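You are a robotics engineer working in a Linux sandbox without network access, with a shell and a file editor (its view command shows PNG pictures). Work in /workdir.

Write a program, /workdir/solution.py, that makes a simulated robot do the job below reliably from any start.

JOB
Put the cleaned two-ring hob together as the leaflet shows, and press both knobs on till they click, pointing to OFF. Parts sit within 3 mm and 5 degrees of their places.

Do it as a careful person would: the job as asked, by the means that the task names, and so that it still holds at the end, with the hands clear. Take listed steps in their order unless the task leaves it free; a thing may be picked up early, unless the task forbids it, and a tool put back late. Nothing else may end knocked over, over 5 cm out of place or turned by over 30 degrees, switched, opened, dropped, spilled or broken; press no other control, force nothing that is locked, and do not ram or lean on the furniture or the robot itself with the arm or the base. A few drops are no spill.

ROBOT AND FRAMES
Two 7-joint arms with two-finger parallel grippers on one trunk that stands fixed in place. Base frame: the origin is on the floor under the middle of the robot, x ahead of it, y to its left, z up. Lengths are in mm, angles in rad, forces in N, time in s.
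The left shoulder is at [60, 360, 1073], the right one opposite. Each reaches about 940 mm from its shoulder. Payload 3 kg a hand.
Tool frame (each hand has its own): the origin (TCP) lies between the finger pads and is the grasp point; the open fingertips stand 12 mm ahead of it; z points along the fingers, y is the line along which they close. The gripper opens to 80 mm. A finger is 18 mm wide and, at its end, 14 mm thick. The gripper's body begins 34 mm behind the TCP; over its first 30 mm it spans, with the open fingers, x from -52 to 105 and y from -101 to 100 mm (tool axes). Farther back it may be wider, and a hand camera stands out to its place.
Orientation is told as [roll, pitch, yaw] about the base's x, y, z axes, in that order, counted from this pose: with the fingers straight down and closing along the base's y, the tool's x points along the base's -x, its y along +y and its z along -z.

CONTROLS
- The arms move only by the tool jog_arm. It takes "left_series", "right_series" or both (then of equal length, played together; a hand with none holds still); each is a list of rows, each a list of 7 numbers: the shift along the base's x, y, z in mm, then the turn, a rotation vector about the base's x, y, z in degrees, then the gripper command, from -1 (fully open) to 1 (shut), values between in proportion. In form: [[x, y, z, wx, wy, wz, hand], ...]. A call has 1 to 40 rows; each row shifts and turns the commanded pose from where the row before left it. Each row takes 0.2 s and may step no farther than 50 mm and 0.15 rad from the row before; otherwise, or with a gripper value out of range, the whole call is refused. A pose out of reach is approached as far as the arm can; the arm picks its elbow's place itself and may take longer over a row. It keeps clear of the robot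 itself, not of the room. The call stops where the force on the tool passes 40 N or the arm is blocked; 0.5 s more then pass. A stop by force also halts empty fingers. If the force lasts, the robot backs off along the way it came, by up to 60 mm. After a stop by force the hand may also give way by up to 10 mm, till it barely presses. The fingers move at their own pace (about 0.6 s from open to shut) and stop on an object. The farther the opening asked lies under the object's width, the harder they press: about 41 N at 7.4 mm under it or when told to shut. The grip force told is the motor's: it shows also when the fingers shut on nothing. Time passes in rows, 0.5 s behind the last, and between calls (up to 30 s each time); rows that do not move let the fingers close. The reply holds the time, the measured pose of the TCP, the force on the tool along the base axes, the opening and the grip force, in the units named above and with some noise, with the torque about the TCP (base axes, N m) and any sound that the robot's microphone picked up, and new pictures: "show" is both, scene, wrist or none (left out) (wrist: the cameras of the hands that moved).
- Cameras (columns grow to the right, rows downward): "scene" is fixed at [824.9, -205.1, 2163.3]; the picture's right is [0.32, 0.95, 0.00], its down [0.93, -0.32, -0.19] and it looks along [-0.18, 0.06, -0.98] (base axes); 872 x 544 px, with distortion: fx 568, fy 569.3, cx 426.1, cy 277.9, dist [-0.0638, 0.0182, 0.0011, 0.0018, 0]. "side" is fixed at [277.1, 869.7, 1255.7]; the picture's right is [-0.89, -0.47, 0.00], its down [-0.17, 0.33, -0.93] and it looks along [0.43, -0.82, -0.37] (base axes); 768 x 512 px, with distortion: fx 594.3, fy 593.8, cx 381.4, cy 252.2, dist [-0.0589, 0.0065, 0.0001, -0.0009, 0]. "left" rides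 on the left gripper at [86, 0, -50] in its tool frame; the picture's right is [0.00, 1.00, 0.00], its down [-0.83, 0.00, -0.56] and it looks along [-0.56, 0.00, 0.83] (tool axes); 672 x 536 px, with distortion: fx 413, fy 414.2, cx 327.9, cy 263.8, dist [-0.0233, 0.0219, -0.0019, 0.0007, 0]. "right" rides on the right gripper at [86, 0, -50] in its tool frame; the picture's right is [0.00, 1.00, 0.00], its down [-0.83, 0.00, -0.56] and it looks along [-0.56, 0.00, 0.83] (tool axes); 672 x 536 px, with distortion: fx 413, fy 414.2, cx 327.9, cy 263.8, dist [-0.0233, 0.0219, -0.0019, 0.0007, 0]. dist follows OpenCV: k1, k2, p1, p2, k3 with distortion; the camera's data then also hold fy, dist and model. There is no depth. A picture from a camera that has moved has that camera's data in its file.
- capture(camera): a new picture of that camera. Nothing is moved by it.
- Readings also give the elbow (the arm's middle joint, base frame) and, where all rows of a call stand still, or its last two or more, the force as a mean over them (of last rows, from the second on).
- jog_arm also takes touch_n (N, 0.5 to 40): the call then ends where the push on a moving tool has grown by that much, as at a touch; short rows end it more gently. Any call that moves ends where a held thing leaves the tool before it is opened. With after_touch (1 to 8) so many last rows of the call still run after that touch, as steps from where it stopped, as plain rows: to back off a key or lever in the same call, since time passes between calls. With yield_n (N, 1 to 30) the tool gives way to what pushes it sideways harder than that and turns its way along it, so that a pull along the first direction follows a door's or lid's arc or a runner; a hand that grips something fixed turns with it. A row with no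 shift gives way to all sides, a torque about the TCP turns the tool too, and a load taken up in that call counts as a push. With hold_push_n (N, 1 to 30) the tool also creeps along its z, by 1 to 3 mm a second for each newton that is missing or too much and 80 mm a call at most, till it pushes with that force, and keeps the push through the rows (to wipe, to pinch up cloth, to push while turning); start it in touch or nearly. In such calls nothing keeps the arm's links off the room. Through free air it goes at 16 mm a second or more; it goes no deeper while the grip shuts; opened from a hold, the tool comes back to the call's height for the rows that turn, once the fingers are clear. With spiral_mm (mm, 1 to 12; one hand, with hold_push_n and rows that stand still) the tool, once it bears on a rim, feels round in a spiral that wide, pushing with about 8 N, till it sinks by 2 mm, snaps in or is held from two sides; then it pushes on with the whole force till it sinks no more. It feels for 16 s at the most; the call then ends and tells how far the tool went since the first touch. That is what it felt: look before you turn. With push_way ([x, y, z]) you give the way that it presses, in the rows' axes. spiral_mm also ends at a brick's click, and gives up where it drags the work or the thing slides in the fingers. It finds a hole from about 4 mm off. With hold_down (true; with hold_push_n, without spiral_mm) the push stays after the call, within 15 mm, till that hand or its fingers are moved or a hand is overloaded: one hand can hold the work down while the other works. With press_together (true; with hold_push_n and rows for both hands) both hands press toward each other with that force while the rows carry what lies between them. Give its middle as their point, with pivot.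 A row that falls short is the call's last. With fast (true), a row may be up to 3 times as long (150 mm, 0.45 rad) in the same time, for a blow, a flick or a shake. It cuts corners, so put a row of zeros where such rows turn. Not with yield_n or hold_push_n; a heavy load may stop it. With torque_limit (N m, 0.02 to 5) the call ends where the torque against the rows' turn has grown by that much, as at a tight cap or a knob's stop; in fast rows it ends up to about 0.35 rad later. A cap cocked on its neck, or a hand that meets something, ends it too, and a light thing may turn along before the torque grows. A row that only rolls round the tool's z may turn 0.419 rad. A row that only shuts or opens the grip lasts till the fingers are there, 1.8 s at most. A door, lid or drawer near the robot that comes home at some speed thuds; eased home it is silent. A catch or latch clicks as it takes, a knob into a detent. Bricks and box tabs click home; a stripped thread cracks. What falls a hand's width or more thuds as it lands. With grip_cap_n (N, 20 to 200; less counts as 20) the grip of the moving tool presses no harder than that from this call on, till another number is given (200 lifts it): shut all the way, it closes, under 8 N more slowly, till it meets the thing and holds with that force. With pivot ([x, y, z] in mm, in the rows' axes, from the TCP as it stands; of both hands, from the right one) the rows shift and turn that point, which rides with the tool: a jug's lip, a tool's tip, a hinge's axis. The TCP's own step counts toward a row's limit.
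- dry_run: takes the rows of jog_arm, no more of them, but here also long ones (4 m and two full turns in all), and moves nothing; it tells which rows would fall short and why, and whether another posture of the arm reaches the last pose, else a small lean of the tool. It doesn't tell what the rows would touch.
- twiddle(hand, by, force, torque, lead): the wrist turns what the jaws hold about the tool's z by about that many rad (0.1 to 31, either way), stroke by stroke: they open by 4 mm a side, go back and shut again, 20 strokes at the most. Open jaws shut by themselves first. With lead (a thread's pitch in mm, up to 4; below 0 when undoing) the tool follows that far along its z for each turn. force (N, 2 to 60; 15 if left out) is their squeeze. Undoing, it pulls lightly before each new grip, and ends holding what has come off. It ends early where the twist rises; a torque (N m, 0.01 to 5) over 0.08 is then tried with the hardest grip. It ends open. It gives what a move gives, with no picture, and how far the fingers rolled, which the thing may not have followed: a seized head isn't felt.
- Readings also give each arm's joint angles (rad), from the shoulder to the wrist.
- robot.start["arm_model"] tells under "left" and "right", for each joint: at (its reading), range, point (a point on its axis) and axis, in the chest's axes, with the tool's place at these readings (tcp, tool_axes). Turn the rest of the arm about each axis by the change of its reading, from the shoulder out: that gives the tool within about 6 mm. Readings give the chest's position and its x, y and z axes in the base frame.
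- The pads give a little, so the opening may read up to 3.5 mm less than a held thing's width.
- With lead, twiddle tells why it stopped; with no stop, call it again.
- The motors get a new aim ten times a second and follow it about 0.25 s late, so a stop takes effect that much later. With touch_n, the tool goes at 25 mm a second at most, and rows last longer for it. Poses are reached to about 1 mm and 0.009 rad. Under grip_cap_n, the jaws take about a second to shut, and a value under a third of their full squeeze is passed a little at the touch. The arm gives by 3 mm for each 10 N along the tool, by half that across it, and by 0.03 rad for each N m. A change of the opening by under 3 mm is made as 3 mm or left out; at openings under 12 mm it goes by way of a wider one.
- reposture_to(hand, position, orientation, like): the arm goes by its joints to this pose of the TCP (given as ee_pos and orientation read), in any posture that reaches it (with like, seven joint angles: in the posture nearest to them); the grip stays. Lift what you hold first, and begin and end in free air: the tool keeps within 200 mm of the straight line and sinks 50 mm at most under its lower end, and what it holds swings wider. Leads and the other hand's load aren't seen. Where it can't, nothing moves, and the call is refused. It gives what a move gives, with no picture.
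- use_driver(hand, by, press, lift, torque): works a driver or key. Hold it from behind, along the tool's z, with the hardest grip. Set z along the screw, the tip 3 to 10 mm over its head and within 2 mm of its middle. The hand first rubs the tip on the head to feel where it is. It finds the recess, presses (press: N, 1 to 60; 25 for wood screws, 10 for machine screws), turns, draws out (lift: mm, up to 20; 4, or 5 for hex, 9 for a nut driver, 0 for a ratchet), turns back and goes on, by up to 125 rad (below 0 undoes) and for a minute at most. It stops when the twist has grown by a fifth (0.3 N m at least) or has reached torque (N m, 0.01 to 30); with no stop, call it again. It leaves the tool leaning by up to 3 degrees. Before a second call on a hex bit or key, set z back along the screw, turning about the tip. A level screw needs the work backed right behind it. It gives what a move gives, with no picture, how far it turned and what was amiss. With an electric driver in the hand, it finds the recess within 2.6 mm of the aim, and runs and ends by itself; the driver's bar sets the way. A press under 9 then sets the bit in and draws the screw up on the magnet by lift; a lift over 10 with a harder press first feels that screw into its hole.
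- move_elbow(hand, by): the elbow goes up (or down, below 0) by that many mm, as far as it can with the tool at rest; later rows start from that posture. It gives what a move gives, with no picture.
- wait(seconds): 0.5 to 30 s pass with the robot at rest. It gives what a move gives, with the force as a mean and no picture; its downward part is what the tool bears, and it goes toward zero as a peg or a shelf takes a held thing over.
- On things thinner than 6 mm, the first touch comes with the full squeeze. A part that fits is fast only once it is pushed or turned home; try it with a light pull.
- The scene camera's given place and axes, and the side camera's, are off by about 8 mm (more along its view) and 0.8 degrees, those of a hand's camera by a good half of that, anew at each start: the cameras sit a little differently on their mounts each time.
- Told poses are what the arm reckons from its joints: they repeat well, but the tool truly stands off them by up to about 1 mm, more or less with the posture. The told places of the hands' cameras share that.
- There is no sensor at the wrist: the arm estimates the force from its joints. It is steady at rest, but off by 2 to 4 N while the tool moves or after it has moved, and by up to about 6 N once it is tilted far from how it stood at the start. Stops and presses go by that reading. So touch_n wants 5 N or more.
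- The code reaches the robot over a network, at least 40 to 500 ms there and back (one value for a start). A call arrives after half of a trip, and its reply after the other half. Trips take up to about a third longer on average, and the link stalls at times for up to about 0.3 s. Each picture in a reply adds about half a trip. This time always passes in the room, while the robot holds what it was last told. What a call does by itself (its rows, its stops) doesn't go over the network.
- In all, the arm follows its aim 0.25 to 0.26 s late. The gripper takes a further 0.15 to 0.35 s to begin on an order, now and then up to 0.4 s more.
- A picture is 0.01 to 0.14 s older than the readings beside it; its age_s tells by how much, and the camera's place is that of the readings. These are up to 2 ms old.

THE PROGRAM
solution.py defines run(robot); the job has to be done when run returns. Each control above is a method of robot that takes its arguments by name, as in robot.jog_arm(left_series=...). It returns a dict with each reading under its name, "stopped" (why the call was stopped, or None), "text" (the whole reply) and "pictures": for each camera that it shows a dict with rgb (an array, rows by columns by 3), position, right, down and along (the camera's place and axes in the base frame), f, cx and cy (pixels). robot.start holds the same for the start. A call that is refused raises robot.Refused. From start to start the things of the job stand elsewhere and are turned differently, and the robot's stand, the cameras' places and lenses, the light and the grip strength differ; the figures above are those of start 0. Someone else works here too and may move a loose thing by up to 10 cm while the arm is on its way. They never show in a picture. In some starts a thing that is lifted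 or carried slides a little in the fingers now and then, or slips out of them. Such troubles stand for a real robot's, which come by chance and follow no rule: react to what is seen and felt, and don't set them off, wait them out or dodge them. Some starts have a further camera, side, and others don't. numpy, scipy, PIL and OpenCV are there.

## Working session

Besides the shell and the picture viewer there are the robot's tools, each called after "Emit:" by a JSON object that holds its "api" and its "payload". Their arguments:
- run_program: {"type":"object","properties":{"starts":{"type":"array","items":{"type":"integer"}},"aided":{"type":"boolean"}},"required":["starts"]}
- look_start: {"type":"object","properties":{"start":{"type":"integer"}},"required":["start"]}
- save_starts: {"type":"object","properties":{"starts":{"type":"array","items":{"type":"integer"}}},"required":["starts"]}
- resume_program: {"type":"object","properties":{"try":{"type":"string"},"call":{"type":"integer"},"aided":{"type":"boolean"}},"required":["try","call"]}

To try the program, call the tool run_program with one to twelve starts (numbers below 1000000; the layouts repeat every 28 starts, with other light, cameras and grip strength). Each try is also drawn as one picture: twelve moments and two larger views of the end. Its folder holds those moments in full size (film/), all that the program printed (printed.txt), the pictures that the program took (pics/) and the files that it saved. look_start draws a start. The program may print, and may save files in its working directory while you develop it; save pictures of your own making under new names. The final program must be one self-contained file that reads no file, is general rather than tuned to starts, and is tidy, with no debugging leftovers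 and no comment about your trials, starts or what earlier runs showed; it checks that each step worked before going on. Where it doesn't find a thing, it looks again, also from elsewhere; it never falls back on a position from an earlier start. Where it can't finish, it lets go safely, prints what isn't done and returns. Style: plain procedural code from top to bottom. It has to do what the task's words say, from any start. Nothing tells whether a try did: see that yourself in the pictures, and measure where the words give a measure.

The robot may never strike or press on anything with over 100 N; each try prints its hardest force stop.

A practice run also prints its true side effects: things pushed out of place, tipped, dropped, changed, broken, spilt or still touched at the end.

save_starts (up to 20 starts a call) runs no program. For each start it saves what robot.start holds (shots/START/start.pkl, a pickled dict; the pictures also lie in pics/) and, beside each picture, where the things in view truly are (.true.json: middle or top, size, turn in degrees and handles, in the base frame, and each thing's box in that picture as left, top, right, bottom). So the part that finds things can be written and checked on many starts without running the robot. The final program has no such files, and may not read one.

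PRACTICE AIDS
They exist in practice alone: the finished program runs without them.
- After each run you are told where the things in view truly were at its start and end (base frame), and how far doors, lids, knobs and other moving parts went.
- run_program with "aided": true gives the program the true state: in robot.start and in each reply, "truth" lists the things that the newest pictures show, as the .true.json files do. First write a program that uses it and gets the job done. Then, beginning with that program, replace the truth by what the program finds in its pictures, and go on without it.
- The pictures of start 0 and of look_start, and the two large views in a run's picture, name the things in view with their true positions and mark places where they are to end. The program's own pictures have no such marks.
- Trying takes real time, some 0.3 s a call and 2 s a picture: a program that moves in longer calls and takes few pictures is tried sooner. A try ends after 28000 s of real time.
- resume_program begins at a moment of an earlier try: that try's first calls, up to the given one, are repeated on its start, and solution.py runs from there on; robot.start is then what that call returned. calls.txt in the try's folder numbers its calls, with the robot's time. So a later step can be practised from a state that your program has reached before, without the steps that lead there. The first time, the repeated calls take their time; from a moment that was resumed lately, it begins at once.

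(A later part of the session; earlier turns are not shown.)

```bash
cd /workdir; cat src/b_vision.py src/c_find.py
```

```text
# ---------------------------------------------------------------- seeing

DIRECTIONS = 12
RAY_STEPS = np.r_[np.arange(1, 10, 0.8), np.arange(10, 110, 2)][:, None]


def make_view(picture, tool, mount, gap):
    """A picture without distortion, with its edges and colours worked out."""
    lens = np.array([[picture["f"], 0, picture["cx"]], [0, picture["fy"], picture["cy"]], [0, 0, 1]])
    height, width = picture["rgb"].shape[:2]
    maps = cv2.initUndistortRectifyMap(lens, np.array(picture["dist"], float), None, lens,
                                       (width, height), cv2.CV_32FC1)
    rgb = cv2.remap(picture["rgb"].astype(np.float32), *maps, cv2.INTER_CUBIC, borderMode=cv2.BORDER_REPLICATE)
    rgb = np.sqrt(np.maximum(cv2.GaussianBlur(rgb, (0, 0), 0.8), 0) / 255 + 0.004)
    light = rgb.mean(2)
    rgb *= 0.75 / rgb[light >= np.percentile(light, 90)].mean(0)
    red, green, blue = cv2.split(cv2.GaussianBlur(rgb, (0, 0), 1.1))
    light, redness, yellowness = rgb.mean(2), red - green, green - blue
    layers = np.dstack([light, 2 * redness, yellowness])

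    dx, dy = cv2.Sobel(layers, -1, 1, 0) / 8, cv2.Sobel(layers, -1, 0, 1) / 8
    even, odd = (dx * dx - dy * dy).sum(2), 2 * (dx * dy).sum(2)
    strength, angle = np.sqrt(np.hypot(even, odd)), np.arctan2(odd, even) / 2
    grain = max(np.median(strength), 0.0012)
    slopes = [(np.minimum(strength / grain, 300) * 100 * f(angle)).astype(np.int16) for f in (np.cos, np.sin)]
    edges = cv2.Canny(*slopes, 220, 400, L2gradient=True) > 0
    distance = np.stack([
        cv2.distanceTransform((~edges | (abs(wrap(np.degrees(angle) - 90 - way, 180)) > 19)).astype(np.uint8),
                              cv2.DIST_L2, 3) for way in np.arange(DIRECTIONS) * 180 / DIRECTIONS])

    def above(value, level, softness):
        return np.clip(0.5 + (value - level) / softness, 0, 1)
    brass = above(yellowness / light, 0.2, 0.15)
    neutral = (1 - brass) * (1 - above(redness / light, 0.09, 0.08))
    paint = {"brass": brass, "black": np.maximum(neutral * (1 - above(light, 0.5, 0.2)), 1 - above(light, 0.24, 0.08)),
             "grey": neutral * above(light, 0.42, 0.15), "metal": neutral * above(light, 0.34, 0.15)}
    view = {"focal": np.diag(lens)[:2], "centre": lens[:2, 2], "layers": layers, "grain": grain,
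            "distance": distance, "paint": paint, "tool": tool, "gap": gap, "eye": inv(tool @ mount)}
    view["clear"] = np.pad(np.ones((height - 8, width - 8), np.uint8), 4)
    return view


def hide_fingers(view):
    """Leave out the parts of a view that the fingers cover."""
    for side in (1, -1):
        for section in ([(0, -12.3), (12, -12.3), (0, 6), (16, 6)], [(7, 5), (16, 5), (16, 30), (28, 30)]):
            corners = [(x, side * (view["gap"] / 2 + out), z) for x in (-9.5, 9.5) for out, z in section]
            pixels = project(view, place_points(view["eye"] @ view["tool"], np.array(corners)))
            cv2.fillConvexPoly(view["clear"], cv2.convexHull(np.round(pixels).astype(np.int32)), 0)
    return view


def hide_edges(view, shape, pose):
    """Leave out the edges of a known thing, so that they are not taken for those of another."""
    edges = move_edges(view["eye"] @ pose, in_sight(shape, view["eye"] @ pose)[0])
    edges = edges[edges[:, 2] > 30]
    ends = np.stack([project(view, edges[:, :3] + way * edges[:, 3:]) for way in (-3, 3)], 1)
    cv2.polylines(view["clear"], list(np.round(ends).astype(np.int32)), False, 0, 4)


def project(view, points):
    return points[..., :2] / np.maximum(points[..., 2:], 1) * view["focal"] + view["centre"]


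def pixel_index(view, points):
    height, width = view["clear"].shape
    pixels = np.rint(project(view, points))
    return pixels[..., 1].clip(0, height - 1).astype(int), pixels[..., 0].clip(0, width - 1).astype(int)


def unhidden(shape, seen_as, points):
    """Which of a shape's points its own body leaves in sight; seen_as is its pose in the camera."""
    if "section" not in shape:
        return np.ones(len(points), bool)
    rays = inv(seen_as)[:3, 3] - points
    trail = points[:, None] + RAY_STEPS * (rays / norm(rays, axis=1, keepdims=True))[:, None]
    cell = np.rint(4 * np.stack([trail[..., 2], np.hypot(trail[..., 0], trail[..., 1])])).clip(0, 399)
    inside = shape["section"][tuple(cell.astype(int))]
    for low, high, angle in shape["blocks"]:
        local = trail @ turned(Z, angle)[:3, :3]
        inside |= ((local > np.add(low, 0.3)) & (local < np.subtract(high, 0.3))).all(-1)
    return ~inside.any(1)


def in_sight(shape, seen_as, features="all"):
    """The edges and the coloured spots of a shape that show at this pose in the camera."""
    edges, paint = shape[features]
    return (edges[unhidden(shape, seen_as, edges[:, :3])],
            {colour: points[unhidden(shape, seen_as, points)] for colour, points in paint.items()})


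def likeness(view, edges, paint, seen_as, slack):
    """How well edges and coloured spots agree with the picture at each of these poses in the camera (0 to 1)."""
    points = place_points(seen_as, edges[:, :3])
    ways = edges[:, 3:] @ np.swapaxes(seen_as[..., :3, :3], -1, -2)
    flat = ways[..., :2] * points[..., 2:] - points[..., :2] * ways[..., 2:]
    direction = np.rint(np.arctan2(flat[..., 1], flat[..., 0]) * DIRECTIONS / np.pi).astype(int) % DIRECTIONS
    row, column = pixel_index(view, points)
    slack = np.maximum(slack, 0.4 * view["focal"][0] / np.maximum(points[..., 2], 40))
    match = 1 / (1 + (view["distance"][direction, row, column] / slack) ** 2)
    clear = view["clear"][row, column]
    count = clear.sum(-1)
    score = (match * clear).sum(-1) / (count + 0.25 * (len(edges) - count) + 1e-9)
    for colour, points in paint.items():
        index = pixel_index(view, place_points(seen_as, points))
        clear = view["clear"][index]
        score *= 0.4 + 0.6 * ((view["paint"][colour][index] * clear).sum(-1) + 0.5) / (clear.sum(-1) + 0.5)
    return score


def quality(view, shape, pose):
    seen_as = view["eye"] @ pose
    return float(likeness(view, *in_sight(shape, seen_as), seen_as, 1.8))


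def nearest_edges(view, pixels, normals, reach):
    """The distance along each normal to the most likely edge, and that edge's weight."""
    offsets = np.arange(-reach - 1, reach + 1.1, 0.5)
    strip = 0
    for aside in (-1.5, 0, 1.5):
        where = (pixels + aside * normals[:, ::-1] * (1, -1))[:, None] + normals[:, None] * offsets[:, None]
        strip = strip + cv2.remap(view["layers"], where.astype(np.float32), None, cv2.INTER_CUBIC,
                                  borderMode=cv2.BORDER_REPLICATE) / 3
    slope = norm(strip[:, 2:] - strip[:, :-2], axis=2)
    before, here, after, offsets = slope[:, :-2], slope[:, 1:-1], slope[:, 2:], offsets[2:-2]
    merit = np.sqrt(here) * np.exp(-1.4 * (offsets / reach) ** 2) * (here >= np.maximum(before, after))
    best = np.arange(len(pixels)), merit.argmax(1)
    fine = 0.25 * (before - after)[best] / ((before - 2 * here + after)[best] - 1e-9)
    weight = np.clip((here[best] - 1.5 * view["grain"]) / 0.02, 0, 1) * (merit[best] > 0)
    return offsets[best[1]] + fine.clip(-0.25, 0.25), weight


def refine(sightings, poses_for, unknowns, reaches):
    """Fit unknowns, each expected within -1 to 1, so that the shapes' edges fall on those seen.

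    sightings lists (view, shape); poses_for(unknowns) gives each one's pose in its camera.
    """
    for reach in reaches:
        found = []
        for (view, shape), seen_as in zip(sightings, poses_for(unknowns)):
            edges, _ = in_sight(shape, seen_as)
            edges = edges[view["clear"][pixel_index(view, place_points(seen_as, edges[:, :3]))] > 0]
            pixels = project(view, place_points(seen_as, edges[:, :3]))
            ways = project(view, place_points(seen_as, edges[:, :3] + 0.1 * edges[:, 3:])) - pixels
            normals = ways[:, ::-1] * (1, -1) / (norm(ways, axis=1, keepdims=True) + 1e-9)
            offset, weight = nearest_edges(view, pixels, normals, reach) if len(edges) else np.zeros((2, 0))
            found.append((view, edges[:, :3], pixels + normals * offset[:, None], normals, weight))

        def misses(values):
            return np.concatenate([((project(view, place_points(seen_as, points)) - target) * normals).sum(1)
                                   for (view, points, target, normals, _), seen_as in zip(found, poses_for(values))])
        weight = np.concatenate([item[4] for item in found])
        miss = misses(unknowns)
        slopes = np.stack([(misses(unknowns + step) - miss) / 0.01 for step in 0.01 * np.eye(len(unknowns))], 1)
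        change = np.zeros(len(unknowns))
        for _ in range(4):
            trust = slopes.T * weight / (1 + ((miss + slopes @ change) / max(0.6, reach / 4)) ** 2)
            change = -np.linalg.solve(trust @ slopes + np.eye(len(unknowns)), trust @ miss + unknowns)
        unknowns = unknowns + change
    return unknowns


def fit(view, shape, guess, spread, pivot=None, tries=500):
    """The quality and pose of the best match near a guess.

    spread tells how far the guess may be off: shifts and turns in the frame pivot.
    """
    pivot = frame((guess @ shape["middle"])[:3, 3]) if pivot is None else pivot
    spread, rest = np.array(spread, float), inv(pivot) @ guess

    def pose_for(values):
        return pivot @ frame(values[..., :3] * spread[:3], values[..., 3:] * spread[3:]) @ rest
    blur = spread[:3].max() * view["focal"][0] / norm((view["eye"] @ guess)[:3, 3])
    best = np.zeros((1, 6))
    for scale in (1, 0.55, 0.3, 0.16, 0.08):
        edges, paint = in_sight(shape, view["eye"] @ pose_for(best[0]))
        values = np.vstack([best, best[RANDOM.integers(len(best), size=tries)]
                            + scale * RANDOM.normal(size=(tries, 6))])
        score = likeness(view, edges, paint, view["eye"] @ pose_for(values), max(1.5, 0.3 * scale * blur))
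        best = values[np.argsort(0.004 * (values ** 2).sum(1) - score)[:int(4 + 24 * scale)]]
    values = refine([(view, shape)], lambda v: [view["eye"] @ pose_for(v)], best[0], (3.5, 2.5, 2))
    return quality(view, shape, pose_for(values)), pose_for(values)


def credit(view, pose):
    """How far a match can be trusted: seen edge-on, circles are mere lines, which fit anywhere."""
    seen_as = view["eye"] @ pose
    return min(1, 0.55 + 1.6 * abs(seen_as[:3, 2] @ seen_as[:3, 3]) / norm(seen_as[:3, 3]))


def scan(view, shape, guesses, count):
    """The best few matches of a shape's round edges; each guess stands for a square of 48 mm."""
    steps = np.arange(-22.5, 24, 3)
    shifts = frame(grid(steps, steps, [0]))
    middles = (view["eye"] @ guesses @ shape["middle"])[:, :3, 3]
    in_picture = (abs(project(view, middles) - view["centre"]) < view["centre"] + 30).all(1)
    matches, best = [], []
    for guess, depth in zip(guesses[in_picture], middles[in_picture, 2]):
        rims, paint = in_sight(shape, view["eye"] @ guess, "round")
        score = likeness(view, rims[::1 + len(rims) // 70], paint, view["eye"] @ shifts @ guess,
                         max(3, 1.6 * view["focal"][0] / depth))
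        matches.append((score.max() * credit(view, guess), shifts[score.argmax()] @ guess))
    for score, pose in sorted(matches, key=lambda match: -match[0]):
        if len(best) < count and all(norm((pose - other)[:3, 2:] * (25, 1)) > 12 for _, other in best):
            best.append((score, pose))
    return best


def find_mount(view, mount):
    """The hand camera's pose in the tool's frame, corrected by where it sees the fingers."""
    fingers, tool = finger_shape(view["gap"]), view["tool"]
    guesses = [tool @ frame(shift) for shift in grid(*[(-5, 5)] * 3)]
    _, seen = max((fit(view, fingers, guess, (3, 3, 3, 0.01, 0.01, 0.01), tool, 300) for guess in guesses),
                  key=lambda match: match[0])
    return inv(seen) @ tool @ mount


def hob_quality(view, hob):
    return np.mean([quality(view, shape, hob @ pose) for shape, pose in FIXTURES])


def find_hob(view):
    """The quality and pose of the hob, from its two burner bases."""
    guesses = frame(grid(np.arange(480, 950, 48), np.arange(-600, 600, 48), [900]))
    large, small = ([fit(view, shape, pose, (4, 4, 20, 0.01, 0.01, 0.01), tries=200)[1][:3, 3]
                     for _, pose in scan(view, shape, guesses, 4)] for shape, _ in FIXTURES[:2])
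    eye, span, best = inv(view["eye"])[:3, 3], norm(LARGE - SMALL), (0, None)
    for a in large:
        for b in small:
            a, b = ((spot - eye) / (eye - spot)[2] for spot in (a, b))
            depth = span / max(norm(a - b), 1e-6)
            if abs(eye[2] - depth - 900) > 60:
                continue
            hob = frame(eye + a * depth, Z * np.degrees(np.arctan2(b[0] - a[0], a[1] - b[1]))) @ frame(-LARGE)

            def hob_for(values, hob=hob):
                return hob @ frame(5 * values[:3], 2 * values[3] * Z)
            values = refine([(view, shape) for shape, _ in FIXTURES],
                            lambda v: [view["eye"] @ hob_for(v) @ pose for _, pose in FIXTURES], np.zeros(4), (8, 5, 3))
            best = max(best, (hob_quality(view, hob_for(values)), hob_for(values)), key=lambda match: match[0])
    return best


def calibrate(views, finger_views, mount, hob):
    """The camera's mount and the hob's pose that explain close views of the hob and the fingers."""
    def unpack(values):
        return mount @ frame(3 * values[:3], 0.5 * values[3:6]), hob @ frame(5 * values[6:9], values[9] * Z)

    def poses_for(values):
        camera, place = unpack(values)
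        return ([inv(view["tool"] @ camera) @ place @ pose for view in views for _, pose in FIXTURES]
                + [inv(camera)] * len(finger_views))
    sightings = ([(view, shape) for view in views for shape, _ in FIXTURES]
                 + [(view, finger_shape(view["gap"])) for view in finger_views])
    return unpack(refine(sightings, poses_for, np.zeros(10), (8, 8, 6, 4, 3, 2, 2)))


def floor_at(hob, spots):
    """The height of the hob's top, the counter or the room's floor under these spots."""
    x, y, _ = place_points(inv(hob), spots).T
    top = np.where((abs(x + 28) < 135) & (abs(y) < 260), 0, COUNTER + 1.5)
    return np.where((x > -215) & (y < 640), hob[2, 3] + top, 0)


def laid_down(shape, poses, hob):
    """The poses, raised or lowered until the shape rests on the hob's top or the counter."""
    poses = poses.copy()
    poses[:, 2, 3] = floor_at(hob, poses[:, :3, 3]) - (poses[:, 2, :3] @ shape["cloud"][::7].T).min(1)
    return poses


def tipped(shape, spots, tilts):
    """Poses of a shape with its middle on these spots, tipped toward all sides by each of the tilts."""
    turns = np.vstack([turned(Z, np.linspace(0, 360, 1 + int(15 * np.sin(np.radians(tilt))), endpoint=False))
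                       @ turned(X, tilt) for tilt in tilts])
    return (frame(spots)[:, None] @ turns @ inv(shape["middle"])).reshape(-1, 4, 4)


def likely_tilts(shape):
    """How a part may lie, the likeliest tilts first; only a small part stays on its side."""
    return [(0,), (18, 36), (180,), (56, 77, 98, 120, 141, 162) if shape["radius"] < 40 else (54, 144, 162)]


def turn_evidence(view, shape, pose, shifts=np.eye(4)):
    """How much speaks for (above 0) or against the way in which a shape is turned about its axis."""
    lines, marks = in_sight(shape, view["eye"] @ pose, "turning")
    score = likeness(view, lines, marks, view["eye"] @ shifts @ pose, 1.8).max()
    return (score - 0.35) * len(lines) / max(len(shape["turning"][0]), 1)


def best_match(view, shape, matches):
    return max(matches, key=lambda match: match[0] + 0.5 * turn_evidence(view, shape, match[1]))


def fit_turned(view, shape, guess, spread):
    """Like fit, for a shape of which it is not known how it is turned about its axis."""
    spin = spread[3] if 45 < tilt_of(guess) < 135 else 0.01
    score, pose = fit(view, dict(shape, all=shape["round"]), guess, (*spread[:5], spin), tries=200)
    if not shape["period"]:
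        return score, pose
    steps, turns = (-1, 0, 1), np.arange(0, shape["period"], 4)
    shifts = frame(grid(steps, steps, [0]))
    evidence = np.array([turn_evidence(view, shape, pose @ turn, shifts) for turn in turned(Z, turns)])
    peaks = np.flatnonzero(evidence == maximum_filter1d(evidence, 7, mode="wrap"))
    likely = turns[peaks[np.argsort(-evidence[peaks])[:3]]]
    return best_match(view, shape, [fit(view, shape, pose @ turn, (1, 1, 1, 3, 3, 3), tries=150)
                                    for turn in turned(Z, likely)])


def search(view, shape, guesses, count, height_doubt):
    """The best few matches for a shape that lies about as in one of the guesses."""
    lean = 300 / (shape["radius"] + 30)
    matches = [fit_turned(view, shape, pose, (2.5, 2.5, height_doubt, lean, lean, 5))
               for _, pose in scan(view, shape, guesses, count)]
    return sorted(((score * credit(view, pose), pose) for score, pose in matches), key=lambda match: -match[0])


def with_side_told(view, shape, pose):
    """The pose of a cap, whose rim looks the same either way up; upside down, its spigot shows as a dark step."""
    over = frame(17.6 * Z, 180 * X)
    pose = pose @ over if inv(view["eye"] @ pose)[2, 3] < 0 else pose
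    camera = inv(view["eye"] @ pose)[:3, 3]
    angles = np.arctan2(camera[1], camera[0]) + np.linspace(-0.5, 0.5, 40)
    radii = shape["spigot"] + np.arange(-3, 4.1, 0.5)
    arcs = radii[:, None, None] * np.c_[np.cos(angles), np.sin(angles), 0 * angles] + 17.6 * Z
    light = view["layers"][..., 0][pixel_index(view, place_points(view["eye"] @ pose, arcs))]
    return pose @ over if np.median(light[:-4] - light[4:], axis=1).max() > 0.03 else pose


def fit_lying(view, shape, guess):
    """The quality and pose of a part that is thought to lie at guess."""
    tip = 150 / (shape["radius"] + 30)
    spread = (3, 3, 1.5, tip, tip, 6 if shape["period"] else 0.01)
    matches = [fit(view, shape, guess, spread)]
    if shape["period"] == 360:
        matches.append(fit_turned(view, shape, matches[0][1], (1.5, 1.5, 1.5, 3, 3, 6)))
    if shape["radius"] < 40:
        upside_down = matches[0][1] @ shape["middle"] @ turned(X, 180) @ inv(shape["middle"])
        score, pose = fit_turned(view, shape, upside_down, (2, 2, 4, 3, 3, 6))
        matches.append((score - 0.06, pose))
    if max(score for score, _ in matches) < 0.62:
        middles = (guess @ shape["middle"])[:3, 3] + np.outer((0, 8), Z)
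        matches += search(view, shape, tipped(shape, middles, sum(likely_tilts(shape), ())), 8, 4)
        _, pose = best_match(view, shape, matches)
        ray = (inv(view["eye"]) - pose)[:3, 3]
        matches += [fit(view, shape, frame(part * ray) @ pose, spread) for part in (-0.09, -0.045, 0.045, 0.09)]
    score, pose = best_match(view, shape, matches)
    return score, with_side_told(view, shape, pose) if "spigot" in shape else pose


def fit_held(view, shape, holds, spin):
    """The quality and pose of a part in the hand, which is likely to sit as in one of holds still."""
    tool, size, matches = view["tool"], 30 / (shape["radius"] + 30), []
    edges, paint = shape["all"]
    pixels = project(view, place_points(view["eye"] @ tool @ inv(holds[0]), edges[:, :3]))
    shape = dict(shape, all=(edges[(abs(pixels - view["centre"]) < view["centre"]).all(1)], paint))
    near, far = (1.5, 0.7, 2, 4 * size, 6 * size, spin), (4, 2, 4, 6, 8, 2 * spin)
    for slide, pitch, spread in ((0, 0, near), (4, 0, near), (4, 0, far), (4, 20, far), (4, -20, far)):
        if spread is far and max(matches, key=lambda match: match[0])[0] > 0.5:
            break
        for hold in holds:
            score, pose = fit(view, shape, tool @ frame(-slide * Z, pitch * Y) @ inv(hold), spread, tool)
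            change = inv(tool) @ pose @ hold
            matches.append((score - 0.01 * norm(change[:3, 3]) - 0.01 * norm(turn_of(change)), pose))
    return max(matches, key=lambda match: match[0])
```

```bash
cd /workdir; awk '/^== wok ring/,/^== left knob/' runs/023_start82/log.txt | cut -c1-220; echo; awk '/^== large drip pan/,/^== small drip pan/' runs/023_start80/log.txt | cut -c1-220; echo; awk '/^== large burner cap/,/^== small burner cap/' runs/023_start87/log.txt | cut -c1-330
```

```text
== wok ring call 235 t 581.7 cpu 60
   pick plan ('right', '(806.6,-586.9,842.6 y45.0 t0.7)', 3, 'seat', 'reach 691')
   look v65 q0.65 (849.9,-630.2,847.5 y134.2 t179.3) moved [-0.6  0.4 23.5]  ERR [ 0.  -0.2  0.9] dyaw 0 ttilt 0
   pick plan None
   pick plan None
   pick plan None
PRINT wok ring: there was no room to grip the wok ring
  find_again wok ring (849.9,-630.2,847.5 y134.2 t179.3)
   look v67 q0.83 (850.1,-630.2,823.4 y-0.0 t0.0) moved [ 0.2  0.2 -0.7]  ERR [ 0.1 -0.2 -0. ] dyaw 0 ttilt 0
  found (850.1,-630.2,823.4 y-0.0 t0.0) pics 66 67 cpu 1
   pick plan ('right', '(788.3,-630.2,842.4 y-90.0 t0.0)', 3, 'seat', 'reach 689')
   look v68 q0.72 (850.1,-630.1,823.3 y-0.0 t0.1) moved [-0.   0.2 -0.1]  ERR [ 0.1 -0.1 -0.2] dyaw 0 ttilt 0
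   pick plan ('right', '(788.3,-630.1,842.3 y-90.0 t0.1)', 3, 'seat', 'reach 689')
      #247 r {'touch_n': 8} [ 788.8 -629.6  842.2] F [1.3, -1.0, -1.1] gap 25.0  []
   hold v69 q0.56 gap 2.7 (849.6,-629.3,848.1 y0.0 t0.4) change [-0.5  0.1  0.1] [0.  0.1 0.2]  ERR [-0.4 -0.3 -0.3] dyaw 0 ttilt 0
   hold v70 q0.55 gap 2.7 (729.8,49.6,985.5 y90.2 t0.2) change [-0.1  0.1  0.1] [-0.   0.2  0. ]  ERR [ 0.7 -0.5  0.1] dyaw 0 ttilt 0
      #254 r {'touch_n': 6} [730.2 -12.1 982.9] F [-0.3, -1.0, 0.1] gap 2.7 stopped in row 10 (right hand): the force on the tool changed by as much as was asked; the commanded pose now  []
   lowered to (729.6,-11.5,982.7 y-0.3 t0.3) miss [ 0.6 -0.6  0.2] reach 677
   look v71 q0.88 (730.0,49.3,964.8 y89.9 t0.2) moved [-0.3  0.2  0.3]  ERR [ 0.1 -0.7  0.3] dyaw 0 ttilt 0
   seat True (0.4,-0.4,0.6 y90.0 t0.2)
== left knob call 259 t 638.6 cpu 64

== large drip pan call 34 t 66.6 cpu 37
   pick plan None
   pick plan ('left', '(793.1,362.0,840.3 y47.6 t14.8)', 2, 'seat', 'reach 599')
   pick plan ('left', '(857.8,424.0,840.8 y37.0 t7.6)', 35, 'set down', 'reach 705')
PRINT : ASIDE left knob
   pick plan ('left', '(857.8,424.0,840.8 y37.0 t7.6)', 35, 'set down', 'reach 705')
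   look v15 q0.83 (859.7,423.6,821.7 y-60.5 t1.1) moved [ 2.   0.4 -0.6]  ERR [-0.1 -0.3 -0.9] dyaw 1 ttilt 0
   pick plan ('left', '(858.7,422.4,840.2 y-135.6 t14.1)', 35, 'set down', 'reach 680')
   look v16 q0.84 (860.2,423.3,822.4 y-62.5 t0.4) moved [ 0.6 -0.4  0.7]  ERR [ 0.2 -0.7 -0.2] dyaw -1 ttilt 0
   pick plan ('left', '(858.8,422.1,840.8 y-137.4 t15.0)', 35, 'set down', 'reach 674')
      #41 l {'touch_n': 8} [858.9 422.1 841.5] F [2.6, -0.7, 1.4] gap 57.0  []
   hold v17 q0.66 gap 35.0 (860.1,423.0,846.7 y-62.4 t1.4) change [-0.  -0.3 -0.8] [ 0.9  1.4 -0. ]  ERR [-0.1 -1.4 -0.9] dyaw -1 ttilt 0
   put plan: set down (647.9,-79.4,898.7 y0.1 t0.0) hand (647.9,-80.5,917.9 y-74.7 t13.8)
   hold v18 q0.72 gap 35.0 (648.0,-80.0,912.5 y0.4 t0.4) change [ 0.  -0.1 -0.3] [ 0.3 -0.1  0.2]  ERR [ 0.  -1.1 -1.1] dyaw -1 ttilt 1
   put plan: set down (647.9,-79.4,898.7 y0.1 t0.0) hand (647.9,-80.3,918.2 y-75.0 t13.5)
      #48 l {'touch_n': 6} [648.2 -81.  916.4] F [3.3, 0.3, 1.6] gap 35.0  []
   lowered to (647.9,-80.3,918.2 y-75.0 t13.5) miss [ 0.3 -0.7 -1.8] reach 687
PRINT large drip pan: there was no room to grip the large drip pan
  find_again large drip pan (849.9,305.1,821.2 y0.0 t0.3)
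   look v20 q0.87 (850.4,305.1,822.4 y-0.0 t0.1) moved [ 0.2 -0.3  0.4]  ERR [-0.6  0.1 -0.9] dyaw 0 ttilt 0
  found (850.4,305.1,822.4 y-0.0 t0.1) pics 19 20 cpu 2
   pick plan ('left', '(793.3,362.3,841.2 y47.2 t20.4)', 2, 'seat', 'reach 587')
   look v21 q0.73 (850.5,304.5,821.9 y-0.0 t0.1) moved [ 0.1 -0.7 -0.5]  ERR [-0.5 -0.5 -1.4] dyaw 0 ttilt 0
   pick plan ('left', '(793.4,361.6,840.7 y47.2 t20.4)', 2, 'seat', 'reach 587')
      #60 l {'touch_n': 8} [793.4 362.2 842.6] F [0.7, 0.0, 5.7] gap 24.5  []
   hold v22 q0.58 gap 2.8 (850.7,307.5,838.0 y1.1 t5.8) change [ 1.1  1.1 -0.2] [-0.3 -0.3  0.4]  ERR [-0.7 -0.  -1.4] dyaw 0 ttilt 6
   hold v23 q0.62 gap 2.8 (728.7,49.5,938.6 y-60.1 t0.3) change [ 0.   0.2 -0.6] [ 0.3  0.3 -0. ]  ERR [-0.3  0.5 -1.7] dyaw 0 ttilt 0
      #67 l {'touch_n': 6} [748.8 128.1 916.5] F [1.4, -1.0, 2.9] gap 2.8 stopped in row 21 (left hand): the force on the tool changed by as much as was asked; the commanded pose now l []
   lowered to (748.6,128.5,916.3 y-13.7 t26.2) miss [ 0.2 -0.4  0.2] reach 611
   look v24 q0.84 (729.1,49.7,897.4 y-60.1 t0.2) moved [ 0.4  0.2 -0. ]  ERR [ 0.1  0.7 -0.9] dyaw 0 ttilt 0
   seat True (0.5,-0.2,0.5 y-60.0 t0.2)
== small drip pan call 72 t 178.8 cpu 43

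== large burner cap call 154 t 335.1 cpu 51
   pick plan ('left', '(791.8,397.7,838.3 y-0.0 t6.2)', 60, 'seat', 'reach 625')
   look v43 q0.28 (826.3,412.5,845.1 y-106.9 t141.6) moved [32.6 15.2 24.8]  ERR [109.2  -3.2   9.6] dyaw 0 ttilt 0
  find_again large burner cap (793.8,397.3,820.2 y-0.0 t6.2)
   look v45 q0.92 (713.4,417.4,823.5 y0.0 t0.0) moved [-0.5  0.1  1. ]  ERR [0.4 0.4 0.5] dyaw 0 ttilt 0
  found (713.4,417.4,823.5 y0.0 t0.0) pics 44 45 cpu 1
   pick plan ('left', '(713.4,417.4,841.7 y-30.0 t0.0)', 60, 'seat', 'reach 568')
   look v46 q0.96 (713.6,417.4,823.4 y0.0 t0.1) moved [ 0.1 -0.  -0.1]  ERR [0.6 0.4 0.4] dyaw 0 ttilt 0
   pick plan ('left', '(713.6,417.4,841.6 y-30.0 t0.1)', 60, 'seat', 'reach 569')
      #165 l {'touch_n': 8} [714.1 417.2 841.9] F [0.4, 0.5, 0.0] gap 79.9  []
   hold v47 q0.89 gap 58.7 (713.0,417.9,848.5 y0.0 t0.1) change [-0.6  0.3  0.2] [ 0.  -0.3 -0.1]  ERR [0.  0.9 0.5] dyaw 0 ttilt 0
      SHORT #169 left goal (730.0,0.6,969.5 y0.1 t0.3) now (727.1,39.3,972.1 y-2.7 t0.2) q [2.857, -1.361, -1.581, 1.206, -1.368, 1.634, 0.88] elbow [380.0, 367.0, 1138.1] reach 681 ['left hand out of reach, approached as far as the arm can: row 26 (row 26: joint 1 at its end (1 is at the shoulder); short by 13.0 mm and 0.017 ra
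      SHORT #170 left goal (730.0,0.6,969.5 y0.1 t0.3) now (726.6,39.6,972.1 y-2.7 t0.2) q [2.855, -1.361, -1.581, 1.21, -1.367, 1.632, 0.88] elbow [380.2, 367.9, 1138.0] reach 681 ['left hand out of reach, approached as far as the arm can: row 1 (row 1: joint 1 at its end (1 is at the shoulder); short by 19.0 mm and 0.017 rad)'
PRINT large burner cap: the left hand did not get where it was to go (None)
      SHORT #171 left goal (726.6,39.6,997.1 y-2.7 t0.2) now (727.2,40.7,980.9 y-2.3 t0.2) q [2.861, -1.318, -1.616, 1.199, -1.316, 1.618, 0.878] elbow [378.1, 365.9, 1148.0] reach 664 ['left hand out of reach, approached as far as the arm can: row 2 (row 2: joint 1 at its end (1 is at the shoulder); short by 8.0 mm and 0.0 rad)
      #174 reposture_to {'hand': 'left', 'position': [560.0, 420, 1130], 'orientation': [0, 0, 0], 'like': [0, 0.3, 0, 2, 0, 1.2, 0]} None
   hold v48 q0.90 gap 58.5 (559.4,420.3,1111.7 y29.8 t0.4) change [-0.1  0.  -0.1] [0.2 0.2 0. ]  ERR [-0.6  0.3 -0.3] dyaw 0 ttilt 1
   hold v49 q0.83 gap 58.5 (729.5,-0.5,951.5 y30.0 t0.3) change [ 0.1  0.  -0.1] [ 0.1 -0.3  0. ]  ERR [ 0.5  0.4 -0.5] dyaw 0 ttilt 0
      #180 l {'touch_n': 6} [729.8   0.2 953.2] F [0.0, -1.1, -0.4] gap 58.5 stopped in row 8 (left hand): the force on the tool changed by as much as was asked; the commanded pose now li []
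   lowered to (730.0,0.7,952.7 y0.1 t0.5) miss [-0.2 -0.5  0.5] reach 677
   look v50 q0.90 (729.2,0.0,934.8 y29.9 t0.2) moved [ 0.1 -0.1 -0.2]  ERR [ 0.2  1.  -0.3] dyaw 0 ttilt 0
   seat True (-0.1,-0.5,0.3 y29.9 t0.2)
== small burner cap call 185 t 405.1 cpu 55
```

```bash
cd /workdir; cat /tmp/sub.py; cat dev/mkd.sh; cat dev/hook.py | head -150; awk 'length>120{print FILENAME": "FNR": "length}' src/*.py
```

```text
def sub(f,a,b):
    f='/workdir/src/'+f; s=open(f).read(); assert s.count(a)==1,(f,a,s.count(a)); open(f,'w').write(s.replace(a,b))
#!/bin/sh
cd /workdir; cat src/[a-e]_*.py dev/hook.py "$@" > solution.py


# ================= dev hook
import pickle, time
np.set_printoptions(precision=1, suppress=True, linewidth=220)
DEV = {'n': 0, 'job': None, 'pic': None, 'truth': None, 'calls': 0}
def log(*a):
    with open('log.txt', 'a') as f: print(*a, file=f)
def ptxt(p):
    return '(%.1f,%.1f,%.1f y%.1f t%.1f)' % (*p[:3, 3], yaw_of(p), tilt_of(p))
def truth_txt(name, pose):
    T = [t for t in DEV['truth'] or [] if t['name'] == name or ('knob' in name and 'knob' in t['name'])]
    if not T: return ''
    c = (pose @ frame((-5 if 'head' in name else 0, 0, SHAPES[name]['middle'][2, 3])))[:3, 3]
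    t = min(T, key=lambda t: norm(t['centre'] - c))
    return ' ERR %s dyaw %.0f ttilt %s' % (c - t['centre'], wrap(yaw_of(pose) - t['yaw'] - 90, SHAPES[name]['period']) if SHAPES[name]['period'] else 0, t['tilt'])
def save_overlay(view, items, text):
    p = view['pic']
    lens = np.array([[p["f"], 0, p["cx"]], [0, p["fy"], p["cy"]], [0, 0, 1]])
    im = cv2.undistort(p['rgb'], lens, np.array(p['dist']))[:, :, ::-1]; im = (255 * (im / 255.) ** .7).astype(np.uint8)
    for sh, pose in items:
        for u in project(view, place_points(view['eye'] @ pose, in_sight(sh,view['eye']@pose)[0][:, :3])):
            if abs(u).max() < 2000: cv2.circle(im, (int(u[0] * 8), int(u[1] * 8)), 7, (0, 0, 255), -1, cv2.LINE_AA, 3)
    cv2.putText(im, text, (3, 530), 0, .6, (0, 255, 255), 2)
    cv2.imwrite('o%03d.jpg' % view['n'], im)
class Proxy:
    def __init__(self, robot):
        self.r = robot; self.start = robot.start; self.Refused = robot.Refused
    def capture(self, **k):
        d = self.r.capture(**k); DEV['calls'] += 1
        DEV['pic'] = d['pictures'][k['camera']]; DEV['truth'] = d.get('truth'); DEV['hand'] = k['camera']
        return d
    def jog_arm(self, **k):
        d = self.r.jog_arm(**k); DEV['calls'] += 1
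        h = 'left' if 'left_series' in k else 'right'
        opts = {a: b for a, b in k.items() if 'series' not in a}
        extra = [l for l in d['text'].splitlines() if l.startswith('heard')]
        if d['stopped'] or opts or extra:
            log('      #%d' % DEV['calls'], h[0], opts, np.array(d[h + '_ee_pos']), 'F', d[h + '_wrist_force'], 'gap', d[h + '_finger_gap'], (d['stopped'] or '')[:110], extra)
        return d
    def __getattr__(self, name):
        f = getattr(self.r, name)
        def g(**k):
            DEV['calls'] += 1; d = f(**k); log('      #%d' % DEV['calls'], name, k, d['stopped']); return d
        return g
def wrap_fn(name):
    def deco(f):
        orig = globals()[name]
        globals()[name] = lambda *a, **k: f(orig, *a, **k)
    return deco
@wrap_fn('snapshot')
def _(orig, job, hand):
    v = orig(job, hand); DEV['n'] += 1; DEV['job'] = job
    v['pic'] = DEV['pic']; v['n'] = DEV['n']; DEV['view'] = v
    p = dict(DEV['pic']); p['rgb'] = cv2.imencode('.png', p['rgb'])[1]
    p.update(tool=v['tool'], gap=v['gap'], mount=job.mounts[hand], hand=hand, truth=DEV['truth'], hobs=dict(job.hobs), poses=dict(job.poses),
             held=job.held and (job.held[0], job.held[1], job.held[3]), seated=list(job.seated), call=DEV['calls'])
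    pickle.dump(p, open('v%03d.pkl' % v['n'], 'wb'))
    return v
@wrap_fn('calibrate_hand')
def _(orig, job, hand):
    n0 = DEV['n']; m0 = job.mounts[hand]
    orig(job, hand)
    d = inv(m0) @ job.mounts[hand]
    log('calibrated', hand, 'hob', ptxt(job.hobs[hand]), 'mount change', d[:3, 3], turn_of(d), 'pics', n0 + 1, DEV['n'])
@wrap_fn('survey')
def _(orig, job):
    n0 = DEV['n']; t0 = time.process_time()
    try: orig(job)
    finally:
        log('  survey pics', n0 + 1, DEV['n'], 'cpu %.0f' % (time.process_time() - t0))
        for n in job.poses: log('     ', n, ptxt(job.poses[n]))
@wrap_fn('find_again')
def _(orig, job, name):
    n0 = DEV['n']; t0 = time.process_time(); log('  find_again', name, name in job.poses and ptxt(job.poses[name]))
    try: orig(job, name)
    finally: log('  found', name in job.poses and ptxt(job.poses[name]), 'pics', n0 + 1, DEV['n'], 'cpu %.0f' % (time.process_time() - t0))
@wrap_fn('hand_over')
def _(orig, job):
    log('  HAND OVER', job.held[0], 'call', DEV['calls'])
    return orig(job)
@wrap_fn('move_aside')
def _(orig, job, name):
    log('PRINT : ASIDE', name)
    return orig(job, name)
@wrap_fn('plan_put')
def _(orig, job, to_seat):
    r = orig(job, to_seat)
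    if not r[1]: log('   put plan: set down', ptxt(r[0]), 'hand', ptxt(r[0] @ job.held[3]))
    return r
def name_of(shape): return [n for n in SHAPES if SHAPES[n] is shape][0]
@wrap_fn('fit_lying')
def _(orig, view, shape, guess, *a, **k):
    s, p = orig(view, shape, guess, *a, **k)
    log('   look v%d q%.2f' % (view['n'], s), ptxt(p), 'moved', (p - guess)[:3, 3], truth_txt(name_of(shape), p))
    save_overlay(view, [(shape, p)], 'v%d look %s %.2f' % (view['n'], name_of(shape), s))
    return s, p
@wrap_fn('measure_hold')
def _(orig, job, *a, **k):
    hand, name, grips, hold = job.held
    try: return orig(job, *a, **k)
    finally:
        v = DEV['view']; p = job.poses[name]; s = quality(v, SHAPES[name], p); d = inv(v['tool'] @ inv(hold)) @ p
        log('   hold v%d q%.2f gap %.1f' % (v['n'], s, v['gap']), ptxt(p), 'change', d[:3, 3], turn_of(d), truth_txt(name, p))
        save_overlay(v, [(SHAPES[name], p)], 'v%d hold %s %.2f' % (v['n'], name, s))
@wrap_fn('plan_pick')
def _(orig, job, name, *a, **k):
    r = orig(job, name, *a, **k)
    log('   pick plan', r and (r[0], ptxt(r[1]), r[2]['width'], r[2]['use'], 'reach %.0f' % stretch(r[0], r[1])))
    return r
@wrap_fn('lower_into')
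def _(orig, job, hand, name, target, *a, **k):
    r = orig(job, hand, name, target, *a, **k)
    log('   lowered to', ptxt(target), 'miss', (hand_pose(job, hand) - target)[:3, 3], 'reach %.0f' % stretch(hand, target))
    return r
@wrap_fn('check_seat')
def _(orig, job, name, *a, **k):
    r = orig(job, name, *a, **k)
    log('   seat', r, ptxt(inv(job.hobs[DEV['hand']] @ STEPS[name]['seat']) @ job.poses[name]))
    return r
@wrap_fn('install')
def _(orig, job, name, *a, **k):
    log('==', name, 'call', DEV['calls'], 't', job.reply['time'], 'cpu %.0f' % time.process_time())
    pickle.dump({k_: v for k_, v in vars(job).items() if k_ not in ('robot', 'reply')}, open('job%04d.pkl' % DEV['calls'], 'wb'))
    return orig(job, name, *a, **k)
@wrap_fn('jog')
def _(orig, job, hand, poses, *a, **k):
    r = orig(job, hand, poses, *a, **k)
    if not r and not k.get('touch_n') and not k.get('hold_push_n'):
        log('      SHORT #%d' % DEV['calls'], hand, 'goal', ptxt(poses[-1]), 'now', ptxt(hand_pose(job, hand)), 'q', job.reply[hand + '_joint angles'], 'elbow', job.reply[hand + '_elbow'],
            'reach %.0f' % max(stretch(hand, p) for p in poses), [l for l in job.reply['text'].splitlines() if not l.startswith(('left_', 'right_', 'time', 'chest', 'truth'))][:4])
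    return r
_print = print
def print(*a, **k):
    if 'file' not in k: log('PRINT', *a)
    _print(*a, **k)
@wrap_fn('run')
def _(orig, robot):
    orig(Proxy(robot))
    T = robot.capture(camera='scene').get('truth')
    if T:
        hy = round((DEV['job'].hobs['right'][1, 3] + 80) / 50) * 50 - 80; bad = []
        for name in STEPS:
            c = (frame((729, hy, 898)) @ STEPS[name]['seat'] @ frame((-5 * ('head' in name), 0, SHAPES[name]['middle'][2, 3])))[:3, 3]
            ts = [t for t in T if t['name'] == name or ('knob' in name and 'knob' in t['name'])]
            if not ts: bad.append(name + ' unseen'); continue
            t = min(ts, key=lambda t: norm(t['centre'] - c)); e = t['centre'] - c; P = SHAPES[name]['period']
            dy = wrap(t['yaw'] + 90, P) if P else 0
            if norm(e) > 2.3 or t['tilt'] > 1.5 or abs(dy) > 3: bad.append('%s %s yaw %.0f tilt %s' % (name, e, dy, t['tilt']))
        log('VERDICT', bad or 'ok')
src/d_plan.py: 75: 122
src/d_plan.py: 200: 125
src/d_plan.py: 292: 122
src/d_plan.py: 336: 130
src/e_act.py: 182: 121
src/e_act.py: 285: 125
```

```bash
cd /workdir; sed -n 150,185p runs/023_start87/calls.txt | cut -c1-200; grep -c . runs/023_start87/calls.txt; ls runs/023_start87 | head -20
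```

```text
150 330.7 s jog_arm
151 332.3 s jog_arm
152 333.2 s jog_arm
153 335.1 s jog_arm
154 335.2 s capture
155 339.1 s jog_arm
156 343.6 s jog_arm
157 343.7 s capture
158 347.3 s jog_arm
159 347.4 s capture
160 350.4 s jog_arm
161 350.5 s capture
162 353.8 s jog_arm
163 353.9 s capture
164 355.1 s jog_arm
165 357.9 s jog_arm
166 360.0 s jog_arm
167 361.4 s jog_arm
168 361.4 s capture
169 367.7 s jog_arm
170 368.5 s jog_arm
171 369.5 s jog_arm
172 378.1 s jog_arm
173 380.5 s jog_arm
174 383.8 s reposture_to
175 383.9 s capture
176 393.0 s jog_arm
177 395.4 s jog_arm
178 395.4 s capture
179 396.7 s jog_arm
180 399.0 s jog_arm
181 400.6 s jog_arm
182 402.1 s jog_arm
183 403.2 s jog_arm
184 405.1 s jog_arm
185 405.2 s capture
313
calls.txt
film
film.png
job0034.pkl
job0053.pkl
job0070.pkl
job0087.pkl
job0120.pkl
job0137.pkl
job0154.pkl
job0185.pkl
job0202.pkl
job0219.pkl
job0236.pkl
job0255.pkl
job0293.pkl
log.txt
o015.jpg
o016.jpg
o017.jpg
```

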